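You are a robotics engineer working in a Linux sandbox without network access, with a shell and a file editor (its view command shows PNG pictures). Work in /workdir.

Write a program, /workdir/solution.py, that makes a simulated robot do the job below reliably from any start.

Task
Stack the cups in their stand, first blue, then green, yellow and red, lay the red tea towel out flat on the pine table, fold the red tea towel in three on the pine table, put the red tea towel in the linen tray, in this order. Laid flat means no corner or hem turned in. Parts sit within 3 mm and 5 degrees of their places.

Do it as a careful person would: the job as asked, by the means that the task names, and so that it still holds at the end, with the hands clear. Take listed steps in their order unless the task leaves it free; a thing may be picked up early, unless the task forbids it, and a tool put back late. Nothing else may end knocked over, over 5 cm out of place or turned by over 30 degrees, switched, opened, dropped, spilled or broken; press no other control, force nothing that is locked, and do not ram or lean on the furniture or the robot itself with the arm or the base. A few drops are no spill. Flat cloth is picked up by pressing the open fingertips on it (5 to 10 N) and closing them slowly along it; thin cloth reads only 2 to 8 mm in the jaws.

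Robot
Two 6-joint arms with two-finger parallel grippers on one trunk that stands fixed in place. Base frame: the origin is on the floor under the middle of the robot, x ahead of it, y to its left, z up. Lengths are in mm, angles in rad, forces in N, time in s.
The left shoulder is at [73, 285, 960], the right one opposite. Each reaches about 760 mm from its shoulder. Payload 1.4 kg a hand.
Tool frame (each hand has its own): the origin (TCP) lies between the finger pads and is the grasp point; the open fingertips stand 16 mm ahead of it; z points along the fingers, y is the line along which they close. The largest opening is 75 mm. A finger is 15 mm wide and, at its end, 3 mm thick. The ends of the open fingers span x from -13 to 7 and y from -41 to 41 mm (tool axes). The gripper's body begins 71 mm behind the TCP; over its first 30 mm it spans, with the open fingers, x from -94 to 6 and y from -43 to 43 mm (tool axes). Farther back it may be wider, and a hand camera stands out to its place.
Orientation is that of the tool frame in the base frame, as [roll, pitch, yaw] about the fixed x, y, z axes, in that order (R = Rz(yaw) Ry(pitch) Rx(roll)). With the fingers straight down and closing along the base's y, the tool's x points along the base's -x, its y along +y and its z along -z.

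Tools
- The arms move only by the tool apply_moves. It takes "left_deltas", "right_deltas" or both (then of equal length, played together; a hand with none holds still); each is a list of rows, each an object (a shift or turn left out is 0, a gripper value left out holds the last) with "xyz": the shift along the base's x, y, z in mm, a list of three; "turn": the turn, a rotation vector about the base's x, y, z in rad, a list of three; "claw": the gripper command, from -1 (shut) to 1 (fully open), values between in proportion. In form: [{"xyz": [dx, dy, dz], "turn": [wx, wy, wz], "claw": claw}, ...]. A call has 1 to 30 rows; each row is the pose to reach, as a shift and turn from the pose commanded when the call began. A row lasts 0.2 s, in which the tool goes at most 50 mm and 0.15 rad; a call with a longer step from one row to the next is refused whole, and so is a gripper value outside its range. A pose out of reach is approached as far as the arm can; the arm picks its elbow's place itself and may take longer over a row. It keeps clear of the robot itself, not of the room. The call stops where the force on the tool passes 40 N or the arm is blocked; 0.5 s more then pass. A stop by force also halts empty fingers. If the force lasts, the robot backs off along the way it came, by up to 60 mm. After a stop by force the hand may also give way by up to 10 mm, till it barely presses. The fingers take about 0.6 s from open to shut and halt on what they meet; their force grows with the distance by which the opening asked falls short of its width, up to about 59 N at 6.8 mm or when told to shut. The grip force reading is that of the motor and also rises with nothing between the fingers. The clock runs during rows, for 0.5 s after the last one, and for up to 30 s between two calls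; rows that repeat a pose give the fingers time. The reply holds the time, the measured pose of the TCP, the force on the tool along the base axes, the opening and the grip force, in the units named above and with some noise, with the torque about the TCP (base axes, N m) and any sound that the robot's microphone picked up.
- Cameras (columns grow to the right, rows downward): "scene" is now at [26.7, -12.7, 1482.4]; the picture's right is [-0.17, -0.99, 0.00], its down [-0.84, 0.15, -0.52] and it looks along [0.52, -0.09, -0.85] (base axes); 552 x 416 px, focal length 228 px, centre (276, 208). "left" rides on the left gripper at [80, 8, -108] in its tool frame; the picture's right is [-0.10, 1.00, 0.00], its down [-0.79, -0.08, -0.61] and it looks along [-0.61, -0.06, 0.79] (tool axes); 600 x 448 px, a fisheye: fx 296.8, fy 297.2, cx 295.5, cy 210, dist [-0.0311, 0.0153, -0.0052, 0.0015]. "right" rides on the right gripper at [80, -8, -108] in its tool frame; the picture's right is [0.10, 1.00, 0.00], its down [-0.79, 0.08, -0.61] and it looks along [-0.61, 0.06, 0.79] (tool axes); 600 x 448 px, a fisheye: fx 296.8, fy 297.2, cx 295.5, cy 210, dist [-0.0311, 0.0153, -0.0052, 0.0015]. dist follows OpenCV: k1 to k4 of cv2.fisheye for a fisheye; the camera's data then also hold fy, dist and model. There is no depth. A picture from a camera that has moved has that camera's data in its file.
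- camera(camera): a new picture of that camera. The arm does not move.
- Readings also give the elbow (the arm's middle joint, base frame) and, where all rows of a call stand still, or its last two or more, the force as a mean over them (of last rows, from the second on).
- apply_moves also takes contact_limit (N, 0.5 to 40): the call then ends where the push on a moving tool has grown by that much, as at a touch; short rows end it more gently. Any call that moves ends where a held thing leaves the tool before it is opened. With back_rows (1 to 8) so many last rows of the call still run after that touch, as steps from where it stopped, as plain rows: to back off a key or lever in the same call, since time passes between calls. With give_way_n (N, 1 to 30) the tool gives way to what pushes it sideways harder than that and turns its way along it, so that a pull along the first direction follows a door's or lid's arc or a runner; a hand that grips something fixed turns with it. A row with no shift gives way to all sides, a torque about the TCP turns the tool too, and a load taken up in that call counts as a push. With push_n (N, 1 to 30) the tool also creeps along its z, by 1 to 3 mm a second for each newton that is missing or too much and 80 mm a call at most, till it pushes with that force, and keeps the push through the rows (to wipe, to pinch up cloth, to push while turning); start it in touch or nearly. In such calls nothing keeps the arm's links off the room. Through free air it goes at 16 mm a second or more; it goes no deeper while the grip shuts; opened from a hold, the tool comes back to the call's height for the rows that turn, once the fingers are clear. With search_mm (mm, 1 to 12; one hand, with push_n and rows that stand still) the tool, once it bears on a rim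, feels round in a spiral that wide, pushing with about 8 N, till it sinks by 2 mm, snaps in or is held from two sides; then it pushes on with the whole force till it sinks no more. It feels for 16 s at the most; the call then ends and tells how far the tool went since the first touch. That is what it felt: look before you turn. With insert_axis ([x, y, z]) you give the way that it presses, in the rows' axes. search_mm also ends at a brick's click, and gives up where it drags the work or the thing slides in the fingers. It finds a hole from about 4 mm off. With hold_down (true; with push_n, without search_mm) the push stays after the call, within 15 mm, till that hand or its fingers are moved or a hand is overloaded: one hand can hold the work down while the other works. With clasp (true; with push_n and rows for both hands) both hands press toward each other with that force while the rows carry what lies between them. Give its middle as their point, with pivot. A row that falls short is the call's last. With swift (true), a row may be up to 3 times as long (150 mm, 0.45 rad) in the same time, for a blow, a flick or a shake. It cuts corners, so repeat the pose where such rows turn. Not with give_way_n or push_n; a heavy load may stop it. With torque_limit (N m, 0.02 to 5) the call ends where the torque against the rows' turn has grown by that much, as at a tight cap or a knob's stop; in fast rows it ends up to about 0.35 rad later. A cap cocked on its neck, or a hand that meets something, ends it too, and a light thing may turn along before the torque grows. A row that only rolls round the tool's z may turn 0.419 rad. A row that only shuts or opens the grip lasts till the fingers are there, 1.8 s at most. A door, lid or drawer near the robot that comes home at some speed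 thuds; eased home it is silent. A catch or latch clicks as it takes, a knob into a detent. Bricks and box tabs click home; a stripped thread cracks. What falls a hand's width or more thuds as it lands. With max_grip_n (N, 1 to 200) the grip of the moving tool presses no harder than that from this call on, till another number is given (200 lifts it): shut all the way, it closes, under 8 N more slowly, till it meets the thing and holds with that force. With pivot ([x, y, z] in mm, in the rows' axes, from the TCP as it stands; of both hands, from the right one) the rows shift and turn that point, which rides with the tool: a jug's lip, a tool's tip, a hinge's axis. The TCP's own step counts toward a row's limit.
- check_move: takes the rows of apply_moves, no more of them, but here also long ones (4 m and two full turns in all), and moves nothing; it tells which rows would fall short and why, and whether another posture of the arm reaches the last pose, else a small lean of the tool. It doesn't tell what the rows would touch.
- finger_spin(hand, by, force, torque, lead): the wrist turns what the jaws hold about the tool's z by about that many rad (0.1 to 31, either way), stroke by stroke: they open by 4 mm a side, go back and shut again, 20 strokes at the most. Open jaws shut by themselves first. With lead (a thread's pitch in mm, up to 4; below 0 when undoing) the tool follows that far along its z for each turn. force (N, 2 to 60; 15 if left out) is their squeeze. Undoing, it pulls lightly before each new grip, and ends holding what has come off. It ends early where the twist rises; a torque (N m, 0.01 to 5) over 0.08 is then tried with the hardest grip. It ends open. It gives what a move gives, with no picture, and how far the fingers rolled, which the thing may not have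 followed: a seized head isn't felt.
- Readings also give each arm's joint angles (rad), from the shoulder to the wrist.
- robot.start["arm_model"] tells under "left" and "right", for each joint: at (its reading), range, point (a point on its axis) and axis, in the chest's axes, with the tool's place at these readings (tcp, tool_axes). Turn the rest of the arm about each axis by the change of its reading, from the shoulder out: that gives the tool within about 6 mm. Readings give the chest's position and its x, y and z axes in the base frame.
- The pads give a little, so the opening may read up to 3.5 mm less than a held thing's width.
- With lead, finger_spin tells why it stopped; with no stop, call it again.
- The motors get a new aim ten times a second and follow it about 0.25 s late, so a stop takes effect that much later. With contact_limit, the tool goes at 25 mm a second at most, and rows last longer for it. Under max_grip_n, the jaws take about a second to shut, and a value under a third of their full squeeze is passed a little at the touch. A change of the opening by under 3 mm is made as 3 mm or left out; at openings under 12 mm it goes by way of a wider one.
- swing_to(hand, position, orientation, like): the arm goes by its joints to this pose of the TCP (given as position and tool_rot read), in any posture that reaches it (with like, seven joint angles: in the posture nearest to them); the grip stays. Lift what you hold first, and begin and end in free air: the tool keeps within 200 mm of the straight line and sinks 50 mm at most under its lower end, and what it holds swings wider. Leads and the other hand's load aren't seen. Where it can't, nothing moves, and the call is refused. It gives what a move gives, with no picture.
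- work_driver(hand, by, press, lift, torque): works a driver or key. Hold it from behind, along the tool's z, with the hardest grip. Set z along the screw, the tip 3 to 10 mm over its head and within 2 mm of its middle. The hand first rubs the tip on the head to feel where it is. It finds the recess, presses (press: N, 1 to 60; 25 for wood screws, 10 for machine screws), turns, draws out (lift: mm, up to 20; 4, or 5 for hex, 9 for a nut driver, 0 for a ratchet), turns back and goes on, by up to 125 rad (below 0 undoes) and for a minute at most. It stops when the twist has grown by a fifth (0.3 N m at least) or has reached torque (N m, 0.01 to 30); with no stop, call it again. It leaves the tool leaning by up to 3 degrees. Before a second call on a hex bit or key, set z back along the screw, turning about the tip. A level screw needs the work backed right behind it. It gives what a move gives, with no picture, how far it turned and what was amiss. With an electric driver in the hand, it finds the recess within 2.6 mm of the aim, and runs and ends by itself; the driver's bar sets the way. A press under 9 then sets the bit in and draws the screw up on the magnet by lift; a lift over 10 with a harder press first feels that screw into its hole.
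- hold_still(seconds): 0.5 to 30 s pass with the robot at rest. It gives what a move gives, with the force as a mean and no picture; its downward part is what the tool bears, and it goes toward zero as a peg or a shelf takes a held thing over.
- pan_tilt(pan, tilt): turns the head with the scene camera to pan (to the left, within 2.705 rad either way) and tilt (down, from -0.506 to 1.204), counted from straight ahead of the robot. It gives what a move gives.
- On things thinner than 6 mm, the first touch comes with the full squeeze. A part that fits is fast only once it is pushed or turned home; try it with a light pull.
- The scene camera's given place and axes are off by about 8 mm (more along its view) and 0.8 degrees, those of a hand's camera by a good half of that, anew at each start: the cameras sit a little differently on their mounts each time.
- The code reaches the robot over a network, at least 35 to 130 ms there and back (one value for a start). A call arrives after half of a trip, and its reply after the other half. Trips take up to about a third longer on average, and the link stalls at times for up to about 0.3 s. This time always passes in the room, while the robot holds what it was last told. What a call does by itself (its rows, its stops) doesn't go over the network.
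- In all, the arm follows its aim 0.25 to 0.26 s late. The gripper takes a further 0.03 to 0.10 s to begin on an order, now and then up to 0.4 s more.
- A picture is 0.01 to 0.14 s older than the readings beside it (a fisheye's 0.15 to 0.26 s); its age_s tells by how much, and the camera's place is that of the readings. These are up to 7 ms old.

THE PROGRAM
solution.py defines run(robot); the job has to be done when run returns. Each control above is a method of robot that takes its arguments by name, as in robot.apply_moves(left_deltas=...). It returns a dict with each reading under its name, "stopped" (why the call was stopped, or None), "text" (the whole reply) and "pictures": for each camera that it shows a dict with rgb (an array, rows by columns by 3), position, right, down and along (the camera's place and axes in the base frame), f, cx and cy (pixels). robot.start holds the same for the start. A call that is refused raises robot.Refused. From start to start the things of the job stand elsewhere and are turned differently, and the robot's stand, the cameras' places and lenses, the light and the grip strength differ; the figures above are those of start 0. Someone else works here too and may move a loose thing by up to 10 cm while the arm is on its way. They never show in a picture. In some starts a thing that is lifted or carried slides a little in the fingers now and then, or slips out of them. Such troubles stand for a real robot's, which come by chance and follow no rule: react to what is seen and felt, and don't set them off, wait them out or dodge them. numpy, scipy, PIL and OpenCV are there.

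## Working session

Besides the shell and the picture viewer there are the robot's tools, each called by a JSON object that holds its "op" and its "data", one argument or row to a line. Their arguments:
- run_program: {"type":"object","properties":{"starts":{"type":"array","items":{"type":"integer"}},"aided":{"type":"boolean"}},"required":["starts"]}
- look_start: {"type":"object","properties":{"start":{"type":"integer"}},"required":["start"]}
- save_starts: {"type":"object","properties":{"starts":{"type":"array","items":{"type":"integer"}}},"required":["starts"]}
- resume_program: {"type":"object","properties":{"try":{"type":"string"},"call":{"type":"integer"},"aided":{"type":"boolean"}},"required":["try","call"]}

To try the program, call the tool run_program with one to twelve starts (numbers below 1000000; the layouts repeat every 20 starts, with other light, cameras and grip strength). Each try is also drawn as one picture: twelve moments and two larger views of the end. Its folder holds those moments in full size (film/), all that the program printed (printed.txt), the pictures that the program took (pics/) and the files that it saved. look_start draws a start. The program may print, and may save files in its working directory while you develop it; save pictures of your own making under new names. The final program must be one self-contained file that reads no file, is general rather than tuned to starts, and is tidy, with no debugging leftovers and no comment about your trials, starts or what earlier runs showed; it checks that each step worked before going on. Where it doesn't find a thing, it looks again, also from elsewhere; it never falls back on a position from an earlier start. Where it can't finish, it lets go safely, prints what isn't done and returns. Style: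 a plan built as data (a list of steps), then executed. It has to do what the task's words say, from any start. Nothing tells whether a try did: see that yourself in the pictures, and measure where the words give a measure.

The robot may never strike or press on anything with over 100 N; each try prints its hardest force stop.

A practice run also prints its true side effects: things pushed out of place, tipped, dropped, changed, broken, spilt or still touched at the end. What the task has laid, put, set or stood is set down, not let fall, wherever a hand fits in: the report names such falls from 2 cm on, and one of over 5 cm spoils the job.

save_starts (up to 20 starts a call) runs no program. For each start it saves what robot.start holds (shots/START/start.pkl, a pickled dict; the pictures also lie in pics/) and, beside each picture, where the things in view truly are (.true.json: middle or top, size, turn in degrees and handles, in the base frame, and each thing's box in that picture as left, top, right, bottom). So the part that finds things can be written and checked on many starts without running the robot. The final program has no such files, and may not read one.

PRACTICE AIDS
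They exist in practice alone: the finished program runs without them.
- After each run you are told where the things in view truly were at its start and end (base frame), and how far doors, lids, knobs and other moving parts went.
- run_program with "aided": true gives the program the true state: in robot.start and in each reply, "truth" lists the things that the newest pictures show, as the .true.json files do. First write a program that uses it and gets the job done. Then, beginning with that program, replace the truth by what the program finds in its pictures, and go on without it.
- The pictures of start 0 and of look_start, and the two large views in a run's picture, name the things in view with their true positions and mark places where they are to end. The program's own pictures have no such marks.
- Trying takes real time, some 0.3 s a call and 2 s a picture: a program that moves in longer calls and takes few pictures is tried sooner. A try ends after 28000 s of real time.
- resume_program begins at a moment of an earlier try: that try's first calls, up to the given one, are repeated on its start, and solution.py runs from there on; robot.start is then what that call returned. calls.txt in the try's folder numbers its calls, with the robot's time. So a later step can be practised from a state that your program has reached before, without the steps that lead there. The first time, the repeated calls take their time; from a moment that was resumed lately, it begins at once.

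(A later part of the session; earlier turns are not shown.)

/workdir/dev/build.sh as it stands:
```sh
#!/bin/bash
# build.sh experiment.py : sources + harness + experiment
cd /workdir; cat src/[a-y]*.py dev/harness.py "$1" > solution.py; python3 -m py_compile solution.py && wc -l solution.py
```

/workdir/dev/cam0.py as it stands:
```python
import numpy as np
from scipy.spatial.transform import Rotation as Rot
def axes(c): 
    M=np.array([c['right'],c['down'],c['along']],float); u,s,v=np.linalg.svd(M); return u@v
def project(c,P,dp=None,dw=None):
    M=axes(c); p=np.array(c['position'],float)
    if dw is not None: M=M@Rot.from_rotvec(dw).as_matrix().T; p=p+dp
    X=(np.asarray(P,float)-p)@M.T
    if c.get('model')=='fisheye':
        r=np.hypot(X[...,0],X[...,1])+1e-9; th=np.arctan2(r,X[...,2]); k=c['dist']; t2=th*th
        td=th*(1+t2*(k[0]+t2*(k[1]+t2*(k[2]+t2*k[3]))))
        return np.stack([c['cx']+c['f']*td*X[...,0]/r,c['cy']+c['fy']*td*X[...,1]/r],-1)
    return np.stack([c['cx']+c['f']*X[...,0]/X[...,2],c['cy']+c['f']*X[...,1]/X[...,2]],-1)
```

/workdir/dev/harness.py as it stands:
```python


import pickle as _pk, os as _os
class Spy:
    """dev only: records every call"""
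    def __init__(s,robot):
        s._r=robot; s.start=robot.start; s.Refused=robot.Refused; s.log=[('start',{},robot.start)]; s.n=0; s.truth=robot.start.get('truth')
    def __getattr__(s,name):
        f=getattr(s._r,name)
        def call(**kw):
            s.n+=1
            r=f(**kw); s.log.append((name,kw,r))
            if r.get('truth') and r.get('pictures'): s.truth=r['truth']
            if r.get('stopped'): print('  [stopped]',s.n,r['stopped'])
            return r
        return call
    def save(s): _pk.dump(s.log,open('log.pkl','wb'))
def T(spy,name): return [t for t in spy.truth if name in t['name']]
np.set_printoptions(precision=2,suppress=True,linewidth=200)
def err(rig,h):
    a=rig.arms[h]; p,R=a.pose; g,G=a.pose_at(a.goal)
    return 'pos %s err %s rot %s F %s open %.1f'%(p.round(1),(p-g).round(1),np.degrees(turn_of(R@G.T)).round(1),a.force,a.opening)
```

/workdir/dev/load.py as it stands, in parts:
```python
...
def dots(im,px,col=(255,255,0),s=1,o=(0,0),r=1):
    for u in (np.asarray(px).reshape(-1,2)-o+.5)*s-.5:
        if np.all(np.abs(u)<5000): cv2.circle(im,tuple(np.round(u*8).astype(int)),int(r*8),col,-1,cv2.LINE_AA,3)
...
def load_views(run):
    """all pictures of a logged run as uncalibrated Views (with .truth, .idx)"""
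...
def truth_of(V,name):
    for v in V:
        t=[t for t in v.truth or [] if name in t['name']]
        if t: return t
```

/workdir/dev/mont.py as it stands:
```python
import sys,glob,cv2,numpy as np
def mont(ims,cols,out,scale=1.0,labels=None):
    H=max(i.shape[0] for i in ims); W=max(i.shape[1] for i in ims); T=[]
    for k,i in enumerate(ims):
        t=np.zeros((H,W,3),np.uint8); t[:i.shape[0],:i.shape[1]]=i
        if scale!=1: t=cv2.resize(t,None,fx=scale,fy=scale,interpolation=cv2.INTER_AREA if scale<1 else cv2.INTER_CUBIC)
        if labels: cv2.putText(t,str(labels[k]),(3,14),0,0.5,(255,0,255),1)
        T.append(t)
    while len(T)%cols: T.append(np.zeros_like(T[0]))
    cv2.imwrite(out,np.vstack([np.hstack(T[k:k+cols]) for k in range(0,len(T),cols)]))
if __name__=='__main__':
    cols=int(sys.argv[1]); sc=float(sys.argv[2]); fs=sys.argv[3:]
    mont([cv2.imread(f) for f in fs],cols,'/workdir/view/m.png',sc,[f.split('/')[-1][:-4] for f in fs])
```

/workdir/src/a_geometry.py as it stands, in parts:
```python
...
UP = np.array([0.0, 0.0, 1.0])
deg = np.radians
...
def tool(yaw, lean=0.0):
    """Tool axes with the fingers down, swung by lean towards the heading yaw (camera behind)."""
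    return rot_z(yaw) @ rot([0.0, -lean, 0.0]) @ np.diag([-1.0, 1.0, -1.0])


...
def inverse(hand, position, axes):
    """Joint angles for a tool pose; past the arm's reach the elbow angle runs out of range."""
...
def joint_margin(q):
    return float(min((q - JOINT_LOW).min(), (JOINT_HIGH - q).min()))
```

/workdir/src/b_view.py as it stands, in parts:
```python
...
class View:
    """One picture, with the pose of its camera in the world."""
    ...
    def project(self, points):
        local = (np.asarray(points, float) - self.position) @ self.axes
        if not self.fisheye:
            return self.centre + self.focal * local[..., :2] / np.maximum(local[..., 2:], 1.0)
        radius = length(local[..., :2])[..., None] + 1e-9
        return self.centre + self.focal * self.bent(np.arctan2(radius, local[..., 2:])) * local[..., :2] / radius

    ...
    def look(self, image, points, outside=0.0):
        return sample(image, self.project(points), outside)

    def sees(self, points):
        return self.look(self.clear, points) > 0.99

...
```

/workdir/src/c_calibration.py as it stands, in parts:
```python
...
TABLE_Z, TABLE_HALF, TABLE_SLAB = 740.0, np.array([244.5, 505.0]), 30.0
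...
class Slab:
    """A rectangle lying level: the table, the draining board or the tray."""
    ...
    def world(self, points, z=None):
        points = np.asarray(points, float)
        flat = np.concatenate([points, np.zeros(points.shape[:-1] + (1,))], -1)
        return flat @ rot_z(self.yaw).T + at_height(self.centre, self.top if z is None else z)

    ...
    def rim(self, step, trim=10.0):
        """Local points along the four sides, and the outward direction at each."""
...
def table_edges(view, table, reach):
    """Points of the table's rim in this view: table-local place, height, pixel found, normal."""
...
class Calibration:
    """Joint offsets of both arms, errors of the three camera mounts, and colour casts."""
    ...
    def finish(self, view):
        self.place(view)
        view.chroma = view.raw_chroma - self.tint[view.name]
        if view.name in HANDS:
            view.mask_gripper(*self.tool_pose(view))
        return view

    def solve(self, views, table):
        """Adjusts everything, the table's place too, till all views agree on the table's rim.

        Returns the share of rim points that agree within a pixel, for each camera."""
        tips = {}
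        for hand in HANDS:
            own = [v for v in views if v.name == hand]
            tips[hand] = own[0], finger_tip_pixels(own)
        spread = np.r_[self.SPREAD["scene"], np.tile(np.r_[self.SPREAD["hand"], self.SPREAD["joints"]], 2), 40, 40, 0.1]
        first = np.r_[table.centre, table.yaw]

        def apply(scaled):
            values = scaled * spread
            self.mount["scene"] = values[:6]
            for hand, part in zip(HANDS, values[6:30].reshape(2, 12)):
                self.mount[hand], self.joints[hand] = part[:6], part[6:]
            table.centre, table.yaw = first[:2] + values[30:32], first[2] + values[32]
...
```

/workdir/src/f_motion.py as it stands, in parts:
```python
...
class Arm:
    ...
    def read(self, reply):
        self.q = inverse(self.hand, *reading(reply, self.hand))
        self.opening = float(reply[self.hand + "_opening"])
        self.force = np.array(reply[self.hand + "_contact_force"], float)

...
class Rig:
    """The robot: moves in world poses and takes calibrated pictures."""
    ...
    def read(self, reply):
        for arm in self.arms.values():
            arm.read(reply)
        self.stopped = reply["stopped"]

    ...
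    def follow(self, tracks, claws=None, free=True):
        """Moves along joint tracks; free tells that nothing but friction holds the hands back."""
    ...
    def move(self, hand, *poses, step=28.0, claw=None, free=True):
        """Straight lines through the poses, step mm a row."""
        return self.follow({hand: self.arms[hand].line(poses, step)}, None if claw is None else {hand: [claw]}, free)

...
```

View /workdir/view/m.png

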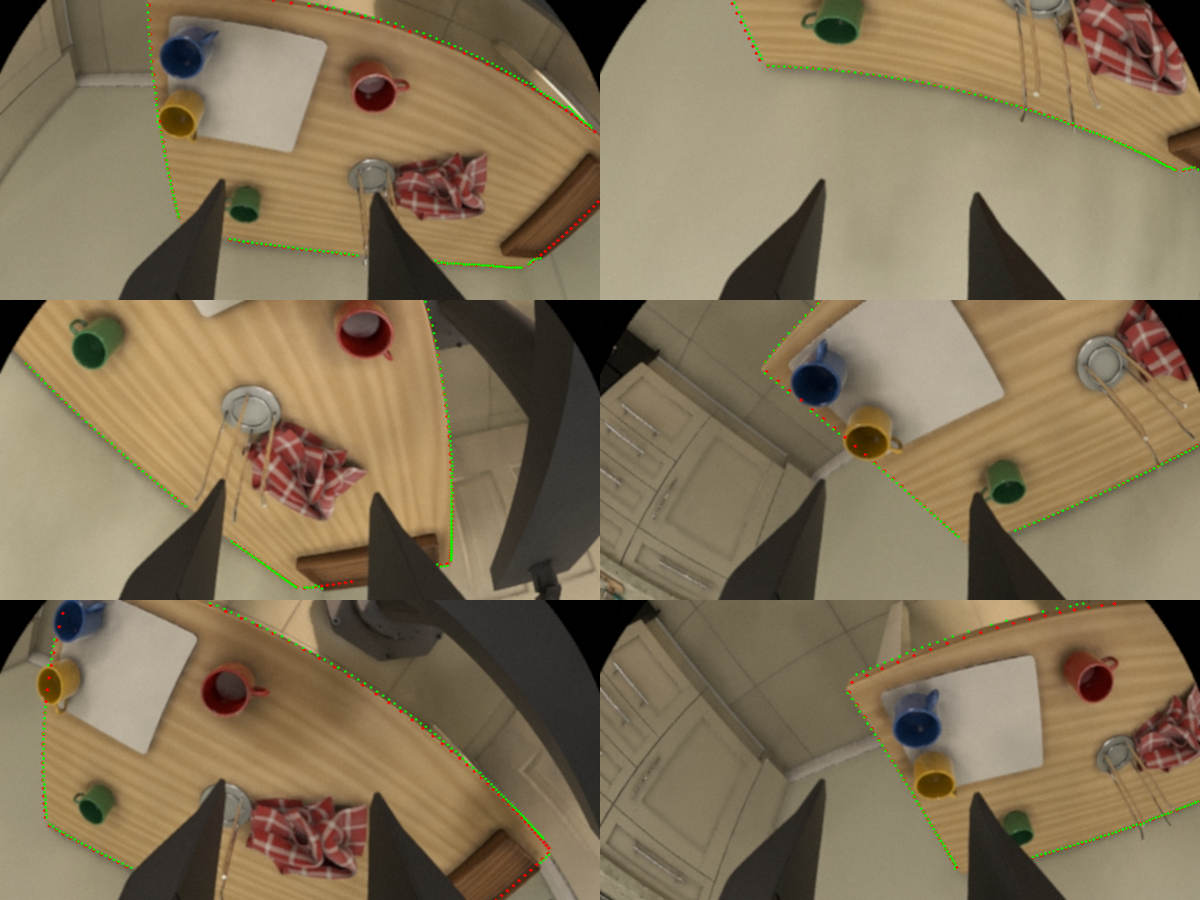

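View /workdir/view/s.png

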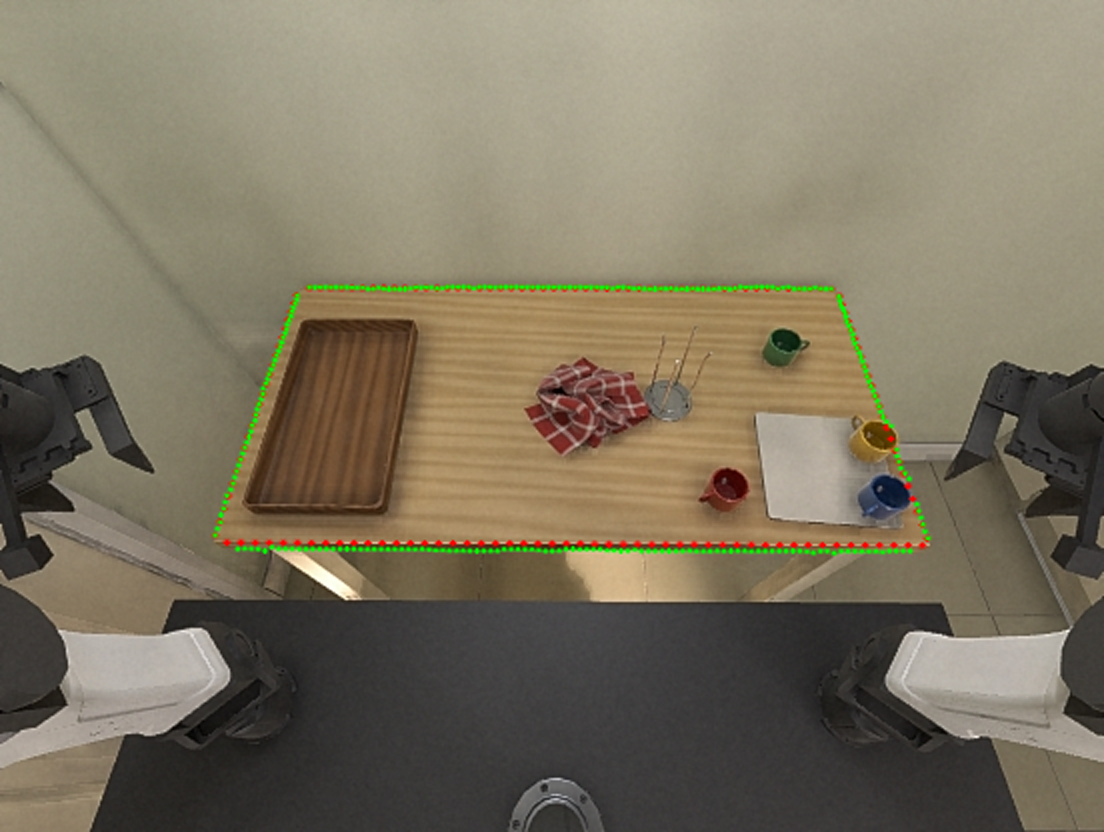

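```bash
cd /workdir; cat > /tmp/t2.py <<'EOF'
exec(open('/workdir/dev/load.py').read())
import inspect
for run in ['009_start2','009_start3','009_start5']:
    log,V=load_views(run); V=V[3:16]
    tt=truth_of(V,'table')[0]
    for fix in (0,1):
        src=open('src/c_calibration.py').read()
        if fix: src=src.replace('40, 40, 0.1]','.01, .01, 0.00001]')
        exec(src)
        table=Slab(np.array(tt['top'][:2]),0.,TABLE_HALF,740.)
        cal=Calibration()
        for v in V: v.clear=View(v.name,v.picture).clear; cal.finish(v)
        ag=cal.solve(V,table)
        print(run,fix,table.centre-tt['top'][:2],np.degrees(table.yaw).round(2),{k:round(float(a),2) for k,a in ag.items()})
        for k in cal.mount: print('   ',k,cal.mount[k][:3],np.degrees(cal.mount[k][3:]),np.degrees(cal.joints.get(k,0)))
        if fix:
          for v in V:
            l,z,px,n=table_edges(v,table,5)
            m=-((v.project(table.world(l,0.)+z[:,None]*UP)-px)*n).sum(1)
            s=''
            for nm,sel in (('far',l[:,0]>244),('near',l[:,0]<-244),('L',l[:,1]>504),('R',l[:,1]<-504)):
                s+=' %s %5.1f(%3d%s)'%(nm,np.median(m[sel]) if sel.sum() else 0,sel.sum(),'s' if sel.sum() and z[sel].mean()<730 else ' ')
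            print('      ',v.name.ljust(6),s)
EOF
python3 /tmp/t2.py
```

```text
009_start2 0 [-14.17  -9.99] -1.13 {'scene': 0.99, 'left': 0.79, 'right': 0.76}
    scene [-0.13  4.1   5.8 ] [-0.97  0.25  0.72] 0.0
    left [ 0.97 -3.88 -1.88] [ 0.   -0.09  0.08] [-1.03 -0.68  0.7  -1.29 -1.09  1.39]
    right [-2.28 -4.66 -3.64] [-0.04  0.05 -0.03] [-0.88 -0.68  1.07  1.12 -0.16 -3.88]
009_start2 1 [-0.  0.] -0.0 {'scene': 0.99, 'left': 0.8, 'right': 0.9}
    scene [-1.55 -3.96 13.48] [-0.74 -0.3  -0.24] 0.0
    left [ 1.34 -3.91 -2.43] [-0.05 -0.21  0.  ] [ 0.31  0.34 -0.2  -1.66 -0.87  1.52]
    right [-2.44 -2.89 -1.98] [ 0.67  0.15 -0.09] [ 0.02  1.27  0.09 -1.15  0.47 -4.1 ]
       left    far   0.0( 80 ) near  -1.2( 44s) L   2.0( 36 ) R  -1.0( 23 )
       right   far   0.2( 67 ) near  -0.2( 60s) L   1.5(  9 ) R   0.0( 43 )
       left    far   0.2( 99 ) near   0.0(  0 ) L  -0.2( 14 ) R   0.0(  0 )
       right   far   0.0( 98 ) near   0.0(  0 ) L   0.5(  7 ) R  -2.7( 15 )
       left    far   0.0( 89 ) near   0.2( 75 ) L   0.0(  0 ) R  -0.2( 18 )
       right   far   0.0( 78 ) near   0.2( 72 ) L   0.2( 14 ) R   0.0(  0 )
       left    far   0.0( 43 ) near   1.2(  5 ) L   3.0( 36 ) R   0.0(  0 )
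       right   far   0.0( 42 ) near   0.5( 11 ) L   0.0(  0 ) R   0.0( 39 )
       left    far  -0.5( 30 ) near   0.7( 84s) L  -0.7( 44 ) R   1.0( 18 )
       right   far   0.0(  0 ) near   4.0( 57s) L  -3.5(  9 ) R   1.4(  6 )
       left    far  -0.5( 48 ) near  -0.5( 13s) L   2.7( 27 ) R   0.0(  0 )
       right   far  -0.5( 49 ) near   0.5( 32s) L   0.0(  0 ) R   4.2( 25 )
       scene   far   0.5( 99 ) near   0.0( 99s) L  -0.2( 47 ) R  -0.2( 44 )
009_start3 0 [-10.72  -3.44] -1.16 {'scene': 0.95, 'left': 0.89, 'right': 0.65}
    scene [-1.13  0.15 11.56] [-0.42  0.18  0.49] 0.0
    left [ 2.18 -1.13  5.47] [ 0.1  -0.23 -0.27] [-0.84 -0.05  0.1  -0.95  0.63  0.32]
    right [ 0.28 -2.59 -2.91] [ 0.14 -0.48 -0.53] [ 0.6   0.83  0.38  1.05 -3.27 -1.75]
009_start3 1 [-0.  0.] -0.0 {'scene': 0.95, 'left': 0.77, 'right': 0.68}
    scene [-0.83 -6.02 17.7 ] [-0.2  -0.14 -0.5 ] 0.0
    left [ 2.06 -1.08  5.31] [ 0.08 -0.19 -0.25] [ 0.06  0.68 -0.09 -1.81  0.63  0.15]
    right [ 0.06 -2.73 -2.73] [ 0.1  -0.42 -0.48] [ 1.04  1.19  0.3  -0.19 -3.74 -2.17]
       left    far  -0.2( 74 ) near  -1.2( 39s) L   2.5( 39 ) R  -2.0( 20 )
       right   far  -1.0( 48 ) near   2.2( 19s) L   0.2( 21 ) R   0.0(  0 )
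       left    far   0.2( 99 ) near   0.0(  0 ) L  -0.2( 15 ) R   0.0(  0 )
       right   far   0.2( 62 ) near   0.0(  0 ) L   0.0(  0 ) R   3.7(  3 )
       left    far   0.2( 82 ) near   0.2( 70 ) L   0.0(  0 ) R   0.0( 18 )
       right   far   0.0( 64 ) near  -0.2( 39 ) L  -1.7(  9 ) R   3.0(  6 )
       left    far   0.0( 40 ) near   0.2(  9 ) L   2.5( 42 ) R   0.0(  0 )
       right   far  -2.2( 13 ) near   0.0(  0 ) L   0.0(  0 ) R   0.0(  0 )
       left    far  -0.7( 29 ) near   0.5( 80s) L  -0.7( 39 ) R   0.2( 22 )
       right   far  -0.2( 11 ) near   3.5( 35s) L   2.5( 41 ) R  -0.5( 33 )
       left    far  -0.2( 43 ) near  -0.2( 18s) L   3.7( 28 ) R   0.0(  0 )
       right   far  -3.5( 15 ) near   4.0(  4s) L   0.0(  0 ) R   0.0(  0 )
       scene   far   0.2( 99 ) near   0.2( 98s) L   0.0( 47 ) R  -0.2( 36 )
009_start5 0 [-22.19  16.2 ] 1.55 {'scene': 1.0, 'left': 0.83, 'right': 0.76}
    scene [-0.57  5.47 -7.94] [ 0.12 -0.77 -0.63] 0.0
    left [-0.29 -3.11  4.41] [-0.89 -0.27  0.43] [0.6  0.3  1.14 4.56 2.02 1.92]
    right [-1.56  0.36  4.91] [-0.17 -0.14 -0.26] [ 1.77 -0.82  0.58 -0.05 -0.49  1.47]
009_start5 1 [-0. -0.] 0.0 {'scene': 1.0, 'left': 0.66, 'right': 0.79}
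    scene [ 2.54 -9.61  4.9 ] [0.45 0.1  0.64] 0.0
    left [-1.7  -0.54  5.86] [0.21 0.23 0.64] [-1.38  2.38  0.51  0.74  1.06  1.77]
    right [-2.44  0.33  4.2 ] [-0.26  0.18 -0.13] [-0.09  0.91 -0.49 -1.51 -0.78  1.32]
       left    far   0.5( 77 ) near   1.4( 34s) L   1.5( 26 ) R   0.0( 15 )
       right   far  -0.2( 73 ) near  -0.5(  6s) L   3.5( 20 ) R   0.0( 42 )
       left    far   0.2( 89 ) near   0.0(  0 ) L   0.0(  0 ) R   0.0(  0 )
       right   far   0.5( 95 ) near   0.0(  0 ) L   0.0(  0 ) R  -0.7( 11 )
       left    far   0.0( 85 ) near   0.0( 79 ) L  -3.5( 13 ) R   0.2( 13 )
       right   far   0.2( 81 ) near   0.0( 63 ) L   1.2( 13 ) R   0.0(  0 )
       left    far  -0.7( 36 ) near   0.0(  0 ) L   0.0( 33 ) R   0.0(  0 )
       right   far   0.0( 39 ) near   0.0( 11 ) L   0.0(  0 ) R   2.2( 47 )
       left    far   0.0(  0 ) near   4.6(  2 ) L   0.0(  0 ) R   2.2( 42 )
       right   far  -1.5( 43 ) near   0.5( 60 ) L   3.7( 17 ) R  -3.2( 30 )
       left    far  -2.0( 41 ) near   4.7(  1s) L   0.0(  0 ) R   0.0(  0 )
       right   far  -0.7( 44 ) near   0.7( 11s) L   0.0(  0 ) R   3.2( 44 )
       scene   far   0.2( 99 ) near   0.2( 99s) L  -0.2( 47 ) R  -0.2( 47 )
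```

```bash
cd /workdir; cat dev/calib.py dev/jointfit.py | cut -c1-220; python3 - <<'EOF'
import pickle
log=pickle.load(open('/workdir/runs/009_start2/log.pkl','rb'))
for n,kw,r in log[:4]:
    if r.get('pictures') and n=='camera': print(r['truth']); break
EOF
```

```text
import sys; sys.path.insert(0,'/workdir/dev')
from cam0 import *
import kin, pickle, cv2, json
from scipy.optimize import least_squares
from mont import mont
def circle(c,r,n=40): 
    a=np.linspace(0,2*np.pi,n,endpoint=False); return np.c_[c[0]+r*np.cos(a),c[1]+r*np.sin(a),np.full(n,c[2])],np.c_[-np.sin(a),np.cos(a),0*a]
def rect(c,size,yaw,step=8,trim=12):
    R=Rot.from_euler('z',yaw,degrees=True).as_matrix(); C=np.array([[-1,-1,0],[1,-1,0],[1,1,0],[-1,1,0],[-1,-1,0]])*[size[0]/2,size[1]/2,0]@R.T+c
    P=[];T=[]
    for i in range(4):
        L=np.linalg.norm(C[i+1]-C[i]); t=(C[i+1]-C[i])/L; s=np.arange(trim,L-trim,step)
        P.append(C[i]+s[:,None]*t); T.append(np.tile(t,(len(s),1)))
    return np.vstack(P),np.vstack(T)
def model(T,cam):
    out=[]
    for t in T:
        if t['name']=='pine table':
            P,D=rect(t['top'],t['size'],t['yaw'],12); n=np.cross(D,[0,0,1]); k=((cam-P)*n).sum(1)<0; out.append((P[k],D[k]))
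        if t['name']=='draining board':
            P,D=rect(np.r_[t['centre'][:2],748],t['size'],t['yaw']); out.append((P,D))
        if t['name']=='linen tray' and 'centre' in t:
            P,D=rect(np.r_[t['centre'][:2],775],t['size'],t['yaw'],12,20); n=np.cross(D,[0,0,1]); k=((cam-P)*n).sum(1)<0; out.append((P[k],D[k]))
            P=P-[0,0,35]; out.append((P[~k],D[~k]))
        if 'stand' in t['name']:
            c=t['centre']; out.append(circle([c[0],c[1],743],40))
        if 'stacking' in t['name'] and t['tilt']==0:
            a=np.radians(t['yaw']); c=np.array(t['centre'])-OFF*np.array([np.cos(a),np.sin(a),0])
            P,D=circle(c+[0,0,22],27,24); n=np.cross(D,[0,0,1]); k=((cam-P)*n).sum(1)<0; out.append((P[k],D[k]))
            v=cam-c; b=np.arctan2(v[1],v[0]); d=np.hypot(v[0],v[1])
            if d>60:
                for s in (1,-1):
                    g=b+s*np.arccos(27/d); z=np.linspace(-12,20,6)
                    out.append((c+np.c_[27*np.cos(g)+0*z,27*np.sin(g)+0*z,z],np.tile([0,0,1.],(6,1))))
    return np.vstack([o[0] for o in out]),np.vstack([o[1] for o in out])
OFF=10
def grip_mask(h):
    m=np.zeros((448,600),np.uint8)
    poly=np.array([[222,170],[232,178],[222,325],[365,355],[365,190],[380,185],[482,315],[425,385],[410,448],[160,448],[102,320]])
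    if h=='left': poly[:,0]=598-poly[:,0]
    cv2.fillPoly(m,[poly],1); m=cv2.dilate(m,np.ones((13,13)))
    yy,xx=np.mgrid[:448,:600]; m[np.hypot(xx-295.5,yy-210)>310]=1
    return m
def fit(c,T,h):
    im=np.log(c['rgb'].astype(np.float32)+12); lum=im.mean(2,keepdims=True); F=np.concatenate([lum*0.7,(im-lum)*2.5],2)
    P,D=model(T,np.array(c['position'])); m=grip_mask(h)
    def grads(s):
        G=cv2.GaussianBlur(F,(0,0),s); return cv2.Sobel(G,-1,1,0)/8*s,cv2.Sobel(G,-1,0,1)/8*s
    def edge(gx,gy,u,n):
        mx,my=u[...,0].astype(np.float32),u[...,1].astype(np.float32)
        g=cv2.remap(gx,mx,my,1)*n[...,0:1]+cv2.remap(gy,mx,my,1)*n[...,1:2]
        return np.linalg.norm(g,axis=-1)*(1-cv2.remap(m,mx,my,0,borderValue=1))
    def proj(x):
        u=project(c,P,x[:3],x[3:]); t=project(c,P+D,x[:3],x[3:])-u; t/=np.linalg.norm(t,axis=1)[:,None]; return u,np.c_[-t[:,1],t[:,0]]
    gx,gy=grads(3.0); u0,n0=proj(np.zeros(6)); best=[]
    W=np.radians(np.mgrid[-6:6.1:1,-6:6.1:1,-6:6.1:1].reshape(3,-1).T)
    J=np.stack([(project(c,P,np.zeros(3),e*0.02)-u0)/0.02 for e in np.eye(3)],-1)
    U=u0+np.einsum('pij,wj->wpi',J,W); sc=np.minimum(edge(gx,gy,U,np.broadcast_to(n0,U.shape)),0.08).sum(1)
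    cands=[]
    for k in np.argsort(-sc)[:60]:
        if all(np.abs(W[k]-w).max()>0.03 for w in cands): cands.append(W[k])
    res=[]
    g1=grads(1.2)
    for w in cands[:4]:
        x=np.r_[0,0,0,w]
        for rng in (10,7,5,3,3,2):
            u,n=proj(x); o=np.arange(-rng,rng+.01,0.25)
            e=edge(*g1,u[:,None]+o[None,:,None]*n[:,None],np.broadcast_to(n[:,None],(len(u),len(o),2)))
            k=(e*np.exp(-0.3*(o/rng)**2)).argmax(1); s=e[np.arange(len(u)),k]; ok=(s>0.02)&(k>0)&(k<len(o)-1); tg=u+o[k][:,None]*n
            if ok.sum()<10: break
            f=lambda x:np.r_[((project(c,P[ok],x[:3],x[3:])-tg[ok])*n[ok]).sum(1),x[:3]/15,x[3:]/0.1]
            r=least_squares(f,x,loss='cauchy',f_scale=max(0.5,rng/5),x_scale=[5,5,5,.02,.02,.02],max_nfev=8); x=r.x
        else:
            rr=r.fun[:-6]; res.append((np.exp(-rr**2/0.6).sum(),x,np.sqrt(np.diag(np.linalg.inv(r.jac.T@r.jac))),P[ok],tg[ok],n[ok],rr))
    if not res: return None
    b=max(res,key=lambda a:a[0]); vis=(edge(*g1,*[a[None] for a in proj(b[1])])>0).sum()
    return dict(score=b[0],vis=vis,x=b[1],sd=b[2],P=b[3],tg=b[4],n=b[5],rr=b[6],all=P)
def alltruth(s,r):
    T={}
    import glob
    for f in glob.glob(f'/workdir/shots/{s%20}/pics/*.true.json'):
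        for t in json.load(open(f))['things']:
            if t['name'] in('pine table','draining board') or (t['name']=='linen tray' and 'centre' in t): T[t['name']]=t
    return [t for t in r['truth'] if 'cup' in t['name']]+list(T.values())
if __name__=='__main__':
    np.set_printoptions(precision=1,suppress=True,linewidth=200)
    run=sys.argv[1]; s=int(run.split('start')[1]); L=pickle.load(open(run+'/log.pkl','rb')); out=[]; ims=[]
    for r in L:
        h=list(r['pictures'])[0]
        if h=='scene': continue
        c=r['pictures'][h]; f=fit(c,alltruth(s,r),h)
        if f is None: continue
        f.update(h=h,cam={k:v for k,v in c.items() if k!='rgb'},state=r['state']); out.append(f)
        im=c['rgb'][...,::-1].copy()
        for u in project(c,f['all'],f['x'][:3],f['x'][3:]): cv2.circle(im,tuple(np.round(u).astype(int)),1,(255,255,0),-1)
        ims.append(im)
    pickle.dump(out,open(run+'/fits.pkl','wb')); mont(ims[:12],4,'/workdir/view/m.png',0.75)
    if len(sys.argv)>2:
      for h in ('left','right'):
        for f in out:
          if f['h']==h:
            R=Rot.from_euler('xyz',f['state'][h+'_tool_rot']).as_matrix(); p=np.array(f['state'][h+'_position']); x=f['x']
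            dt=x[:3]+np.cross(x[3:],p-f['cam']['position'])
            print(h[0],'%3.0f/%3d'%(f['score'],f['vis']),'tcp',dt,'w',np.degrees(x[3:]),'wtool',np.degrees(R.T@x[3:]),'sd',f['sd'][:3].max().round(1),'q',np.degrees(kin.ik(h,p,R)).round())
import sys; sys.path.insert(0,'/workdir/dev')
from cam0 import *
import kin, pickle
from scipy.optimize import least_squares
np.set_printoptions(precision=2,suppress=True,linewidth=200)
def grav(h,q):
    P,A,p,R=kin.chain(h,q); W=P[4]
    ms=[((P[1]+P[2])/2,1.4,1),((P[2]+P[3])/2,1.0,2),((P[3]+W)/2,0.45,3),(W+20*R[:,2],0.4,4),(W+80*R[:,2]+10*R[:,0],0.6,5)]
    return np.array([sum(np.cross(c-P[j],[0,0,-9.81e-3*m])@A[j] for c,m,k in ms if k>=j) for j in range(6)])
for run in sys.argv[1:]:
  F=pickle.load(open(f'runs/{run}/fits.pkl','rb'))
  try: M={m[1]['clock']:m[0] for m in pickle.load(open(f'runs/{run}/moves.pkl','rb'))}
  except: M=None
  for h in ('left','right'):
    G=[f for f in F if f['h']==h and f['score']>60 and np.abs(f['x'][3:]).max()<0.09]
    if len(G)<5: continue
    for f in G:
        f['p']=np.array(f['state'][h+'_position']); f['R']=Rot.from_euler('xyz',f['state'][h+'_tool_rot']).as_matrix(); f['q']=kin.ik(h,f['p'],f['R'])
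        f['J']=kin.jac(h,f['q']); f['g']=grav(h,f['q']); k=np.abs(f['rr'])<1.2
        for key in ('P','tg','n'): f[key]=f[key][k]
        f['s']=np.clip((kin.ik(h,*M[f['state']['clock']][h])-f['q'])/0.004,-1,1) if M else np.zeros(6)
    def pose(f,x):
        dq=np.radians(x[:6]+x[12:18]*f['g']+x[18:24]*f['s']+x[24:30]*np.tanh(f['g']/0.1)); tw=f['J']@dq
        w=tw[3:]+f['R']@np.radians(x[9:12]); dp=tw[:3]+np.cross(tw[3:],f['cam']['position']-f['p'])+f['R']@x[6:9]
        return dp,w
    for name,use in (('offs+mount',[0,0,0]),('+sag',[1,0,0]),('+sag+dir',[1,1,0]),('all',[1,1,1])):
        sd=np.r_[[2]*6,[4]*3,[.5]*3,[.3*use[0]+1e-4]*6,[.5*use[1]+1e-4]*6,[.5*use[2]+1e-4]*6]
        fun=lambda x:np.concatenate([((project(f['cam'],f['P'],*pose(f,x*sd))-f['tg'])*f['n']).sum(1)*0.3 for f in G]+[x])
        r=least_squares(fun,np.zeros(30),loss='soft_l1',f_scale=0.5); x=r.x*sd
        print(run,h,len(G),name,'rms px %.2f'%(np.median(np.abs(r.fun[:-30]))/0.3*1.48))
        if name in('offs+mount','all'): print('   off',x[:6],'mount',x[6:12]); 
        if name=='all': print('   sag',x[12:18],'dir',x[18:24],'gsign',x[24:])
[{'name': 'wire cup stand', 'centre': [507.0, -183.0, 815.0], 'size': [80.0, 80.0, 151.0], 'yaw': 107.0, 'tilt': 0, 'foot_top_z': [740.0, 891.0]}, {'name': 'stacking cup', 'centre': [319.0, -455.0, 771.0], 'size': [74.0, 54.0, 46.0], 'yaw': 127.0, 'tilt': 0, 'foot_top_z': [748.0, 794.0]}, {'name': 'stacking cup', 'centre': [600.0, -392.0, 763.0], 'size': [74.0, 54.0, 46.0], 'yaw': -85.0, 'tilt': 0, 'foot_top_z': [740.0, 786.0]}, {'name': 'stacking cup', 'centre': [423.0, -471.0, 771.0], 'size': [74.0, 54.0, 46.0], 'yaw': 23.0, 'tilt': 0, 'foot_top_z': [748.0, 794.0]}, {'name': 'stacking cup', 'centre': [335.0, -236.0, 763.0], 'size': [74.0, 54.0, 46.0], 'yaw':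 112.0, 'tilt': 0, 'foot_top_z': [740.0, 786.0]}, {'name': 'red tea towel', 'centre': [495.0, -53.0, 759.0], 'corners': [[476.0, -152.0, 749.0], [589.0, -54.0, 742.0], [491.0, 53.0, 741.0], [402.0, -11.0, 741.0]], 'top_z': 810.0, 'own_corners': [[491.0, 53.0, 741.0], [442.0, -93.0, 742.0], [469.0, -147.0, 761.0], [581.0, -10.0, 741.0]], 'lies_open': 0.19}, {'name': 'linen tray', 'top': [480.0, 345.0, 746.0], 'size': [188.0, 338.0], 'yaw': -90.0}, {'name': 'draining board', 'centre': [385.0, -407.0, 744.0], 'size': [190.0, 180.0, 8.0], 'yaw': -94.0, 'tilt': 0, 'foot_top_z': [740.0, 748.0]}, {'name': 'linen tray', 'centre': [480.0, 345.0, 757.0], 'size': [200.0, 350.0, 35.0], 'yaw': -90.0, 'tilt': 0, 'foot_top_z': [740.0, 775.0]}]
```

```bash
cd /workdir; cat > /tmp/t3.py <<'EOF'
exec(open('/workdir/dev/load.py').read())
run='009_start2'
log,V=load_views(run); V=V[3:16]
tt=truth_of(V,'table')[0]
exec(open('src/c_calibration.py').read().replace('40, 40, 0.1]','.01, .01, 0.00001]'))
table=Slab(np.array(tt['top'][:2]),0.,TABLE_HALF,740.)
cal=Calibration()
for v in V: cal.finish(v)
cal.solve(V,table)
T=V[0].truth+[t for v in V for t in v.truth]
ims=[]
for v in [V[0],V[6],V[9],V[11]]:
    im=cv2.resize(v.rgb[:280,:,::-1],None,fx=1.6,fy=1.6,interpolation=cv2.INTER_CUBIC)
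    loc,_=table.rim(25.); P=table.world(loc); dots(im,v.project(P)[v.sees(P)],(0,0,255),s=1.6)
    P=P-30*UP; dots(im,v.project(P)[v.sees(P)],(255,0,0),s=1.6)
    b=[t for t in T if 'board' in t['name']][0]; B=Slab(np.array(b['centre'][:2]),deg(b['yaw']),np.array([95,90.]),748); dots(im,v.project(B.world(B.rim(20.)[0])),(0,0,255),s=1.6)
    s=[t for t in T if 'stand' in t['name']][0]; a=np.linspace(0,6.28,12); dots(im,v.project(np.c_[s['centre'][0]+40*np.cos(a),s['centre'][1]+40*np.sin(a),743+0*a]),(0,0,255),s=1.6)
    ims.append(im)
mont(ims,2,'view/m.png')
EOF
python3 /tmp/t3.py
```

```text
(no output)
```

View /workdir/view/m.png

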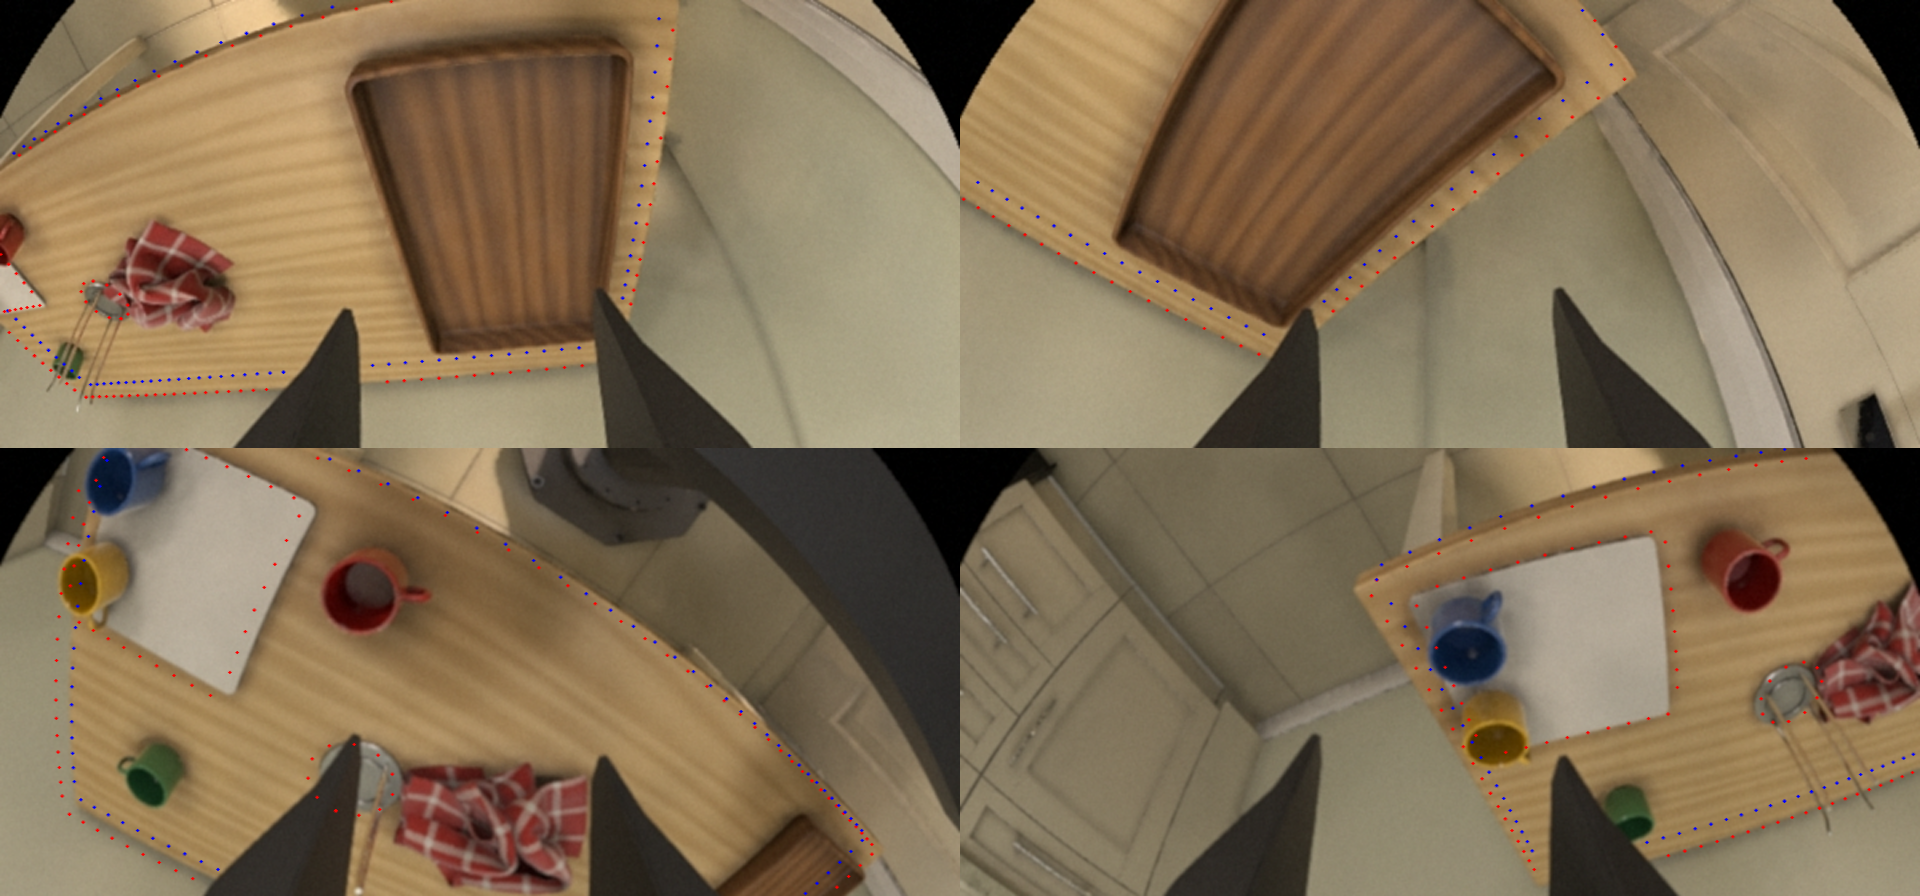

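```bash
cd /workdir; cat > dev/e2.py <<'EOF'
import time
def joint_track(a,b,n): return [a+(b-a)*t for t in np.linspace(0,1,n+1)[1:]]
def jmove(rig,h,q):
    a=rig.arms[h]; assert joint_margin(q)>0.01,q; rig.follow({h:joint_track(a.goal,q,int(np.abs(q-a.goal).max()/0.1)+2)})
def run(robot):
    spy=Spy(robot); rig=Rig(spy)
    try:
        rig.move('left',(np.array([250,300,1000.]),tool(0,0.2)))
        q0=rig.arms['right'].solve((np.array([370,-300,975.]),tool(0,deg(12)))); print(q0)
        jmove(rig,'right',q0); rig.look('right')
        for j,vals in ((0,(.15,.3,.15,0,-.15,0)),(3,(.06,.12,.18,.24,.18,.12,0,-.15,-.3,-.15,0)),(4,(.04,.1,.3,.1,.04,0,-.04,-.1,-.3,-.1,-.04,0)),(5,(.1,.4,.9,.4,.1,0,-.1,-.4,-.9,-.4,-.1,0))):
            for d in vals:
                q=q0.copy(); q[j]+=d; jmove(rig,'right',q); rig.look('right')
        for p,l in (((300,-300,950),12),((440,-300,930),12),((370,-300,900),12),((370,-300,1040),25)):
            rig.move('right',(np.array(p,float),tool(0,deg(l)))); rig.look('right')
    finally: spy.save()
EOF
dev/build.sh dev/e2.py; python3 - <<'EOF'
exec(open('/workdir/dev/load.py').read())
q=inverse('right',np.array([370,-300,975.]),tool(0,deg(12))); print(q)
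EOF
```

```text
658 solution.py
[0.   0.12 1.71 1.11 0.   0.  ]
```

{"op": "run_program", "data": {
  "starts": [2,4,7],
  "aided": true
}}

```text
start 2: the program ran to its end; ended at 79 s after 93 calls; force stops 0; side effects: none; picture: runs/010_start2/film.png
truly, at the start (base frame, mm): wire cup stand middle [507.0, -183.0, 815.0], turned 107.0 degrees; stacking cup middle [319.0, -455.0, 771.0], turned 127.0 degrees; stacking cup middle [600.0, -392.0, 763.0], turned -85.0 degrees; stacking cup middle [423.0, -471.0, 771.0], turned 23.0 degrees; stacking cup middle [335.0, -236.0, 763.0], turned 112.0 degrees; red tea towel middle [495.0, -53.0, 759.0], its own corners [[491.0, 53.0, 741.0], [442.0, -93.0, 742.0], [469.0, -147.0, 761.0], [581.0, -10.0, 741.0]], 19% lying open; linen tray top [480.0, 345.0, 746.0], turned -90.0 degrees; draining board middle [385.0, -407.0, 744.0], turned -94.0 degrees
truly, at the end (base frame, mm): wire cup stand middle [507.0, -183.0, 815.0], turned 107.0 degrees; stacking cup middle [319.0, -455.0, 771.0], turned 127.0 degrees; stacking cup middle [600.0, -392.0, 763.0], turned -85.0 degrees; stacking cup middle [423.0, -471.0, 771.0], turned 23.0 degrees; stacking cup middle [335.0, -236.0, 763.0], turned 112.0 degrees; red tea towel middle [495.0, -53.0, 759.0], its own corners [[491.0, 53.0, 741.0], [442.0, -93.0, 742.0], [469.0, -147.0, 761.0], [581.0, -10.0, 741.0]], 19% lying open; pine table top [514.0, -20.0, 740.0], turned -90.0 degrees; linen tray top [480.0, 345.0, 746.0], turned -90.0 degrees; draining board middle [385.0, -407.0, 744.0], turned -94.0 degrees; linen tray middle [480.0, 345.0, 757.0], turned -90.0 degrees
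[0.   0.12 1.71 1.11 0.   0.  ]

start 4: the program ran to its end; ended at 77 s after 93 calls; force stops 0; side effects: none; picture: runs/010_start4/film.png
truly, at the start (base frame, mm): wire cup stand middle [653.0, -339.0, 815.0], turned 175.0 degrees; stacking cup middle [337.0, -196.0, 763.0], turned 143.0 degrees; stacking cup middle [446.0, -375.0, 771.0], turned 102.0 degrees; stacking cup middle [488.0, -266.0, 766.0], turned 36.0 degrees; stacking cup middle [353.0, -466.0, 771.0], turned -88.0 degrees; red tea towel middle [476.0, -12.0, 760.0], its own corners [[496.0, 87.0, 741.0], [420.0, -32.0, 741.0], [436.0, -106.0, 757.0], [564.0, 36.0, 741.0]], 20% lying open; pine table top [514.0, -20.0, 740.0], turned -90.0 degrees; linen tray top [480.0, 345.0, 746.0], turned -90.0 degrees; draining board middle [388.0, -377.0, 744.0], turned -91.0 degrees; linen tray middle [480.0, 345.0, 757.0], turned -90.0 degrees
truly, at the end (base frame, mm): wire cup stand middle [653.0, -339.0, 815.0], turned 175.0 degrees; stacking cup middle [337.0, -196.0, 763.0], turned 143.0 degrees; stacking cup middle [446.0, -375.0, 771.0], turned 102.0 degrees; stacking cup middle [488.0, -266.0, 766.0], turned 36.0 degrees; stacking cup middle [353.0, -466.0, 771.0], turned -88.0 degrees; red tea towel middle [476.0, -12.0, 760.0], its own corners [[496.0, 87.0, 741.0], [420.0, -32.0, 741.0], [436.0, -106.0, 757.0], [564.0, 36.0, 741.0]], 20% lying open; pine table top [514.0, -20.0, 740.0], turned -90.0 degrees; linen tray top [480.0, 345.0, 746.0], turned -90.0 degrees; draining board middle [388.0, -377.0, 744.0], turned -91.0 degrees; linen tray middle [480.0, 345.0, 757.0], turned -90.0 degrees
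[0.   0.12 1.71 1.11 0.   0.  ]

start 7: the program ran to its end; ended at 79 s after 93 calls; force stops 0; side effects: none; picture: runs/010_start7/film.png
truly, at the start (base frame, mm): wire cup stand middle [619.0, -316.0, 815.0], turned -160.0 degrees; stacking cup middle [458.0, -422.0, 766.0], turned -70.0 degrees; stacking cup middle [285.0, -241.0, 771.0], turned -52.0 degrees; stacking cup middle [344.0, -433.0, 769.0], turned 43.0 degrees; stacking cup middle [559.0, -122.0, 763.0], turned 108.0 degrees; red tea towel middle [441.0, -3.0, 759.0], its own corners [[476.0, 97.0, 741.0], [379.0, -28.0, 742.0], [389.0, -88.0, 752.0], [526.0, 7.0, 742.0]], 18% lying open; pine table top [465.0, 30.0, 740.0], turned -90.0 degrees; linen tray top [430.0, 395.0, 746.0], turned -90.0 degrees; draining board middle [345.0, -325.0, 744.0], turned -90.0 degrees; linen tray middle [430.0, 395.0, 757.0], turned -90.0 degrees
truly, at the end (base frame, mm): wire cup stand middle [619.0, -316.0, 815.0], turned -160.0 degrees; stacking cup middle [458.0, -422.0, 766.0], turned -70.0 degrees; stacking cup middle [285.0, -241.0, 771.0], turned -52.0 degrees; stacking cup middle [344.0, -433.0, 769.0], turned 43.0 degrees; stacking cup middle [559.0, -122.0, 763.0], turned 108.0 degrees; red tea towel middle [441.0, -3.0, 759.0], its own corners [[476.0, 97.0, 741.0], [379.0, -28.0, 742.0], [389.0, -88.0, 752.0], [526.0, 7.0, 742.0]], 18% lying open; pine table top [465.0, 30.0, 740.0], turned -90.0 degrees; linen tray top [430.0, 395.0, 746.0], turned -90.0 degrees; draining board middle [345.0, -325.0, 744.0], turned -90.0 degrees; linen tray middle [430.0, 395.0, 757.0], turned -90.0 degrees
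[0.   0.12 1.71 1.11 0.   0.  ]
```

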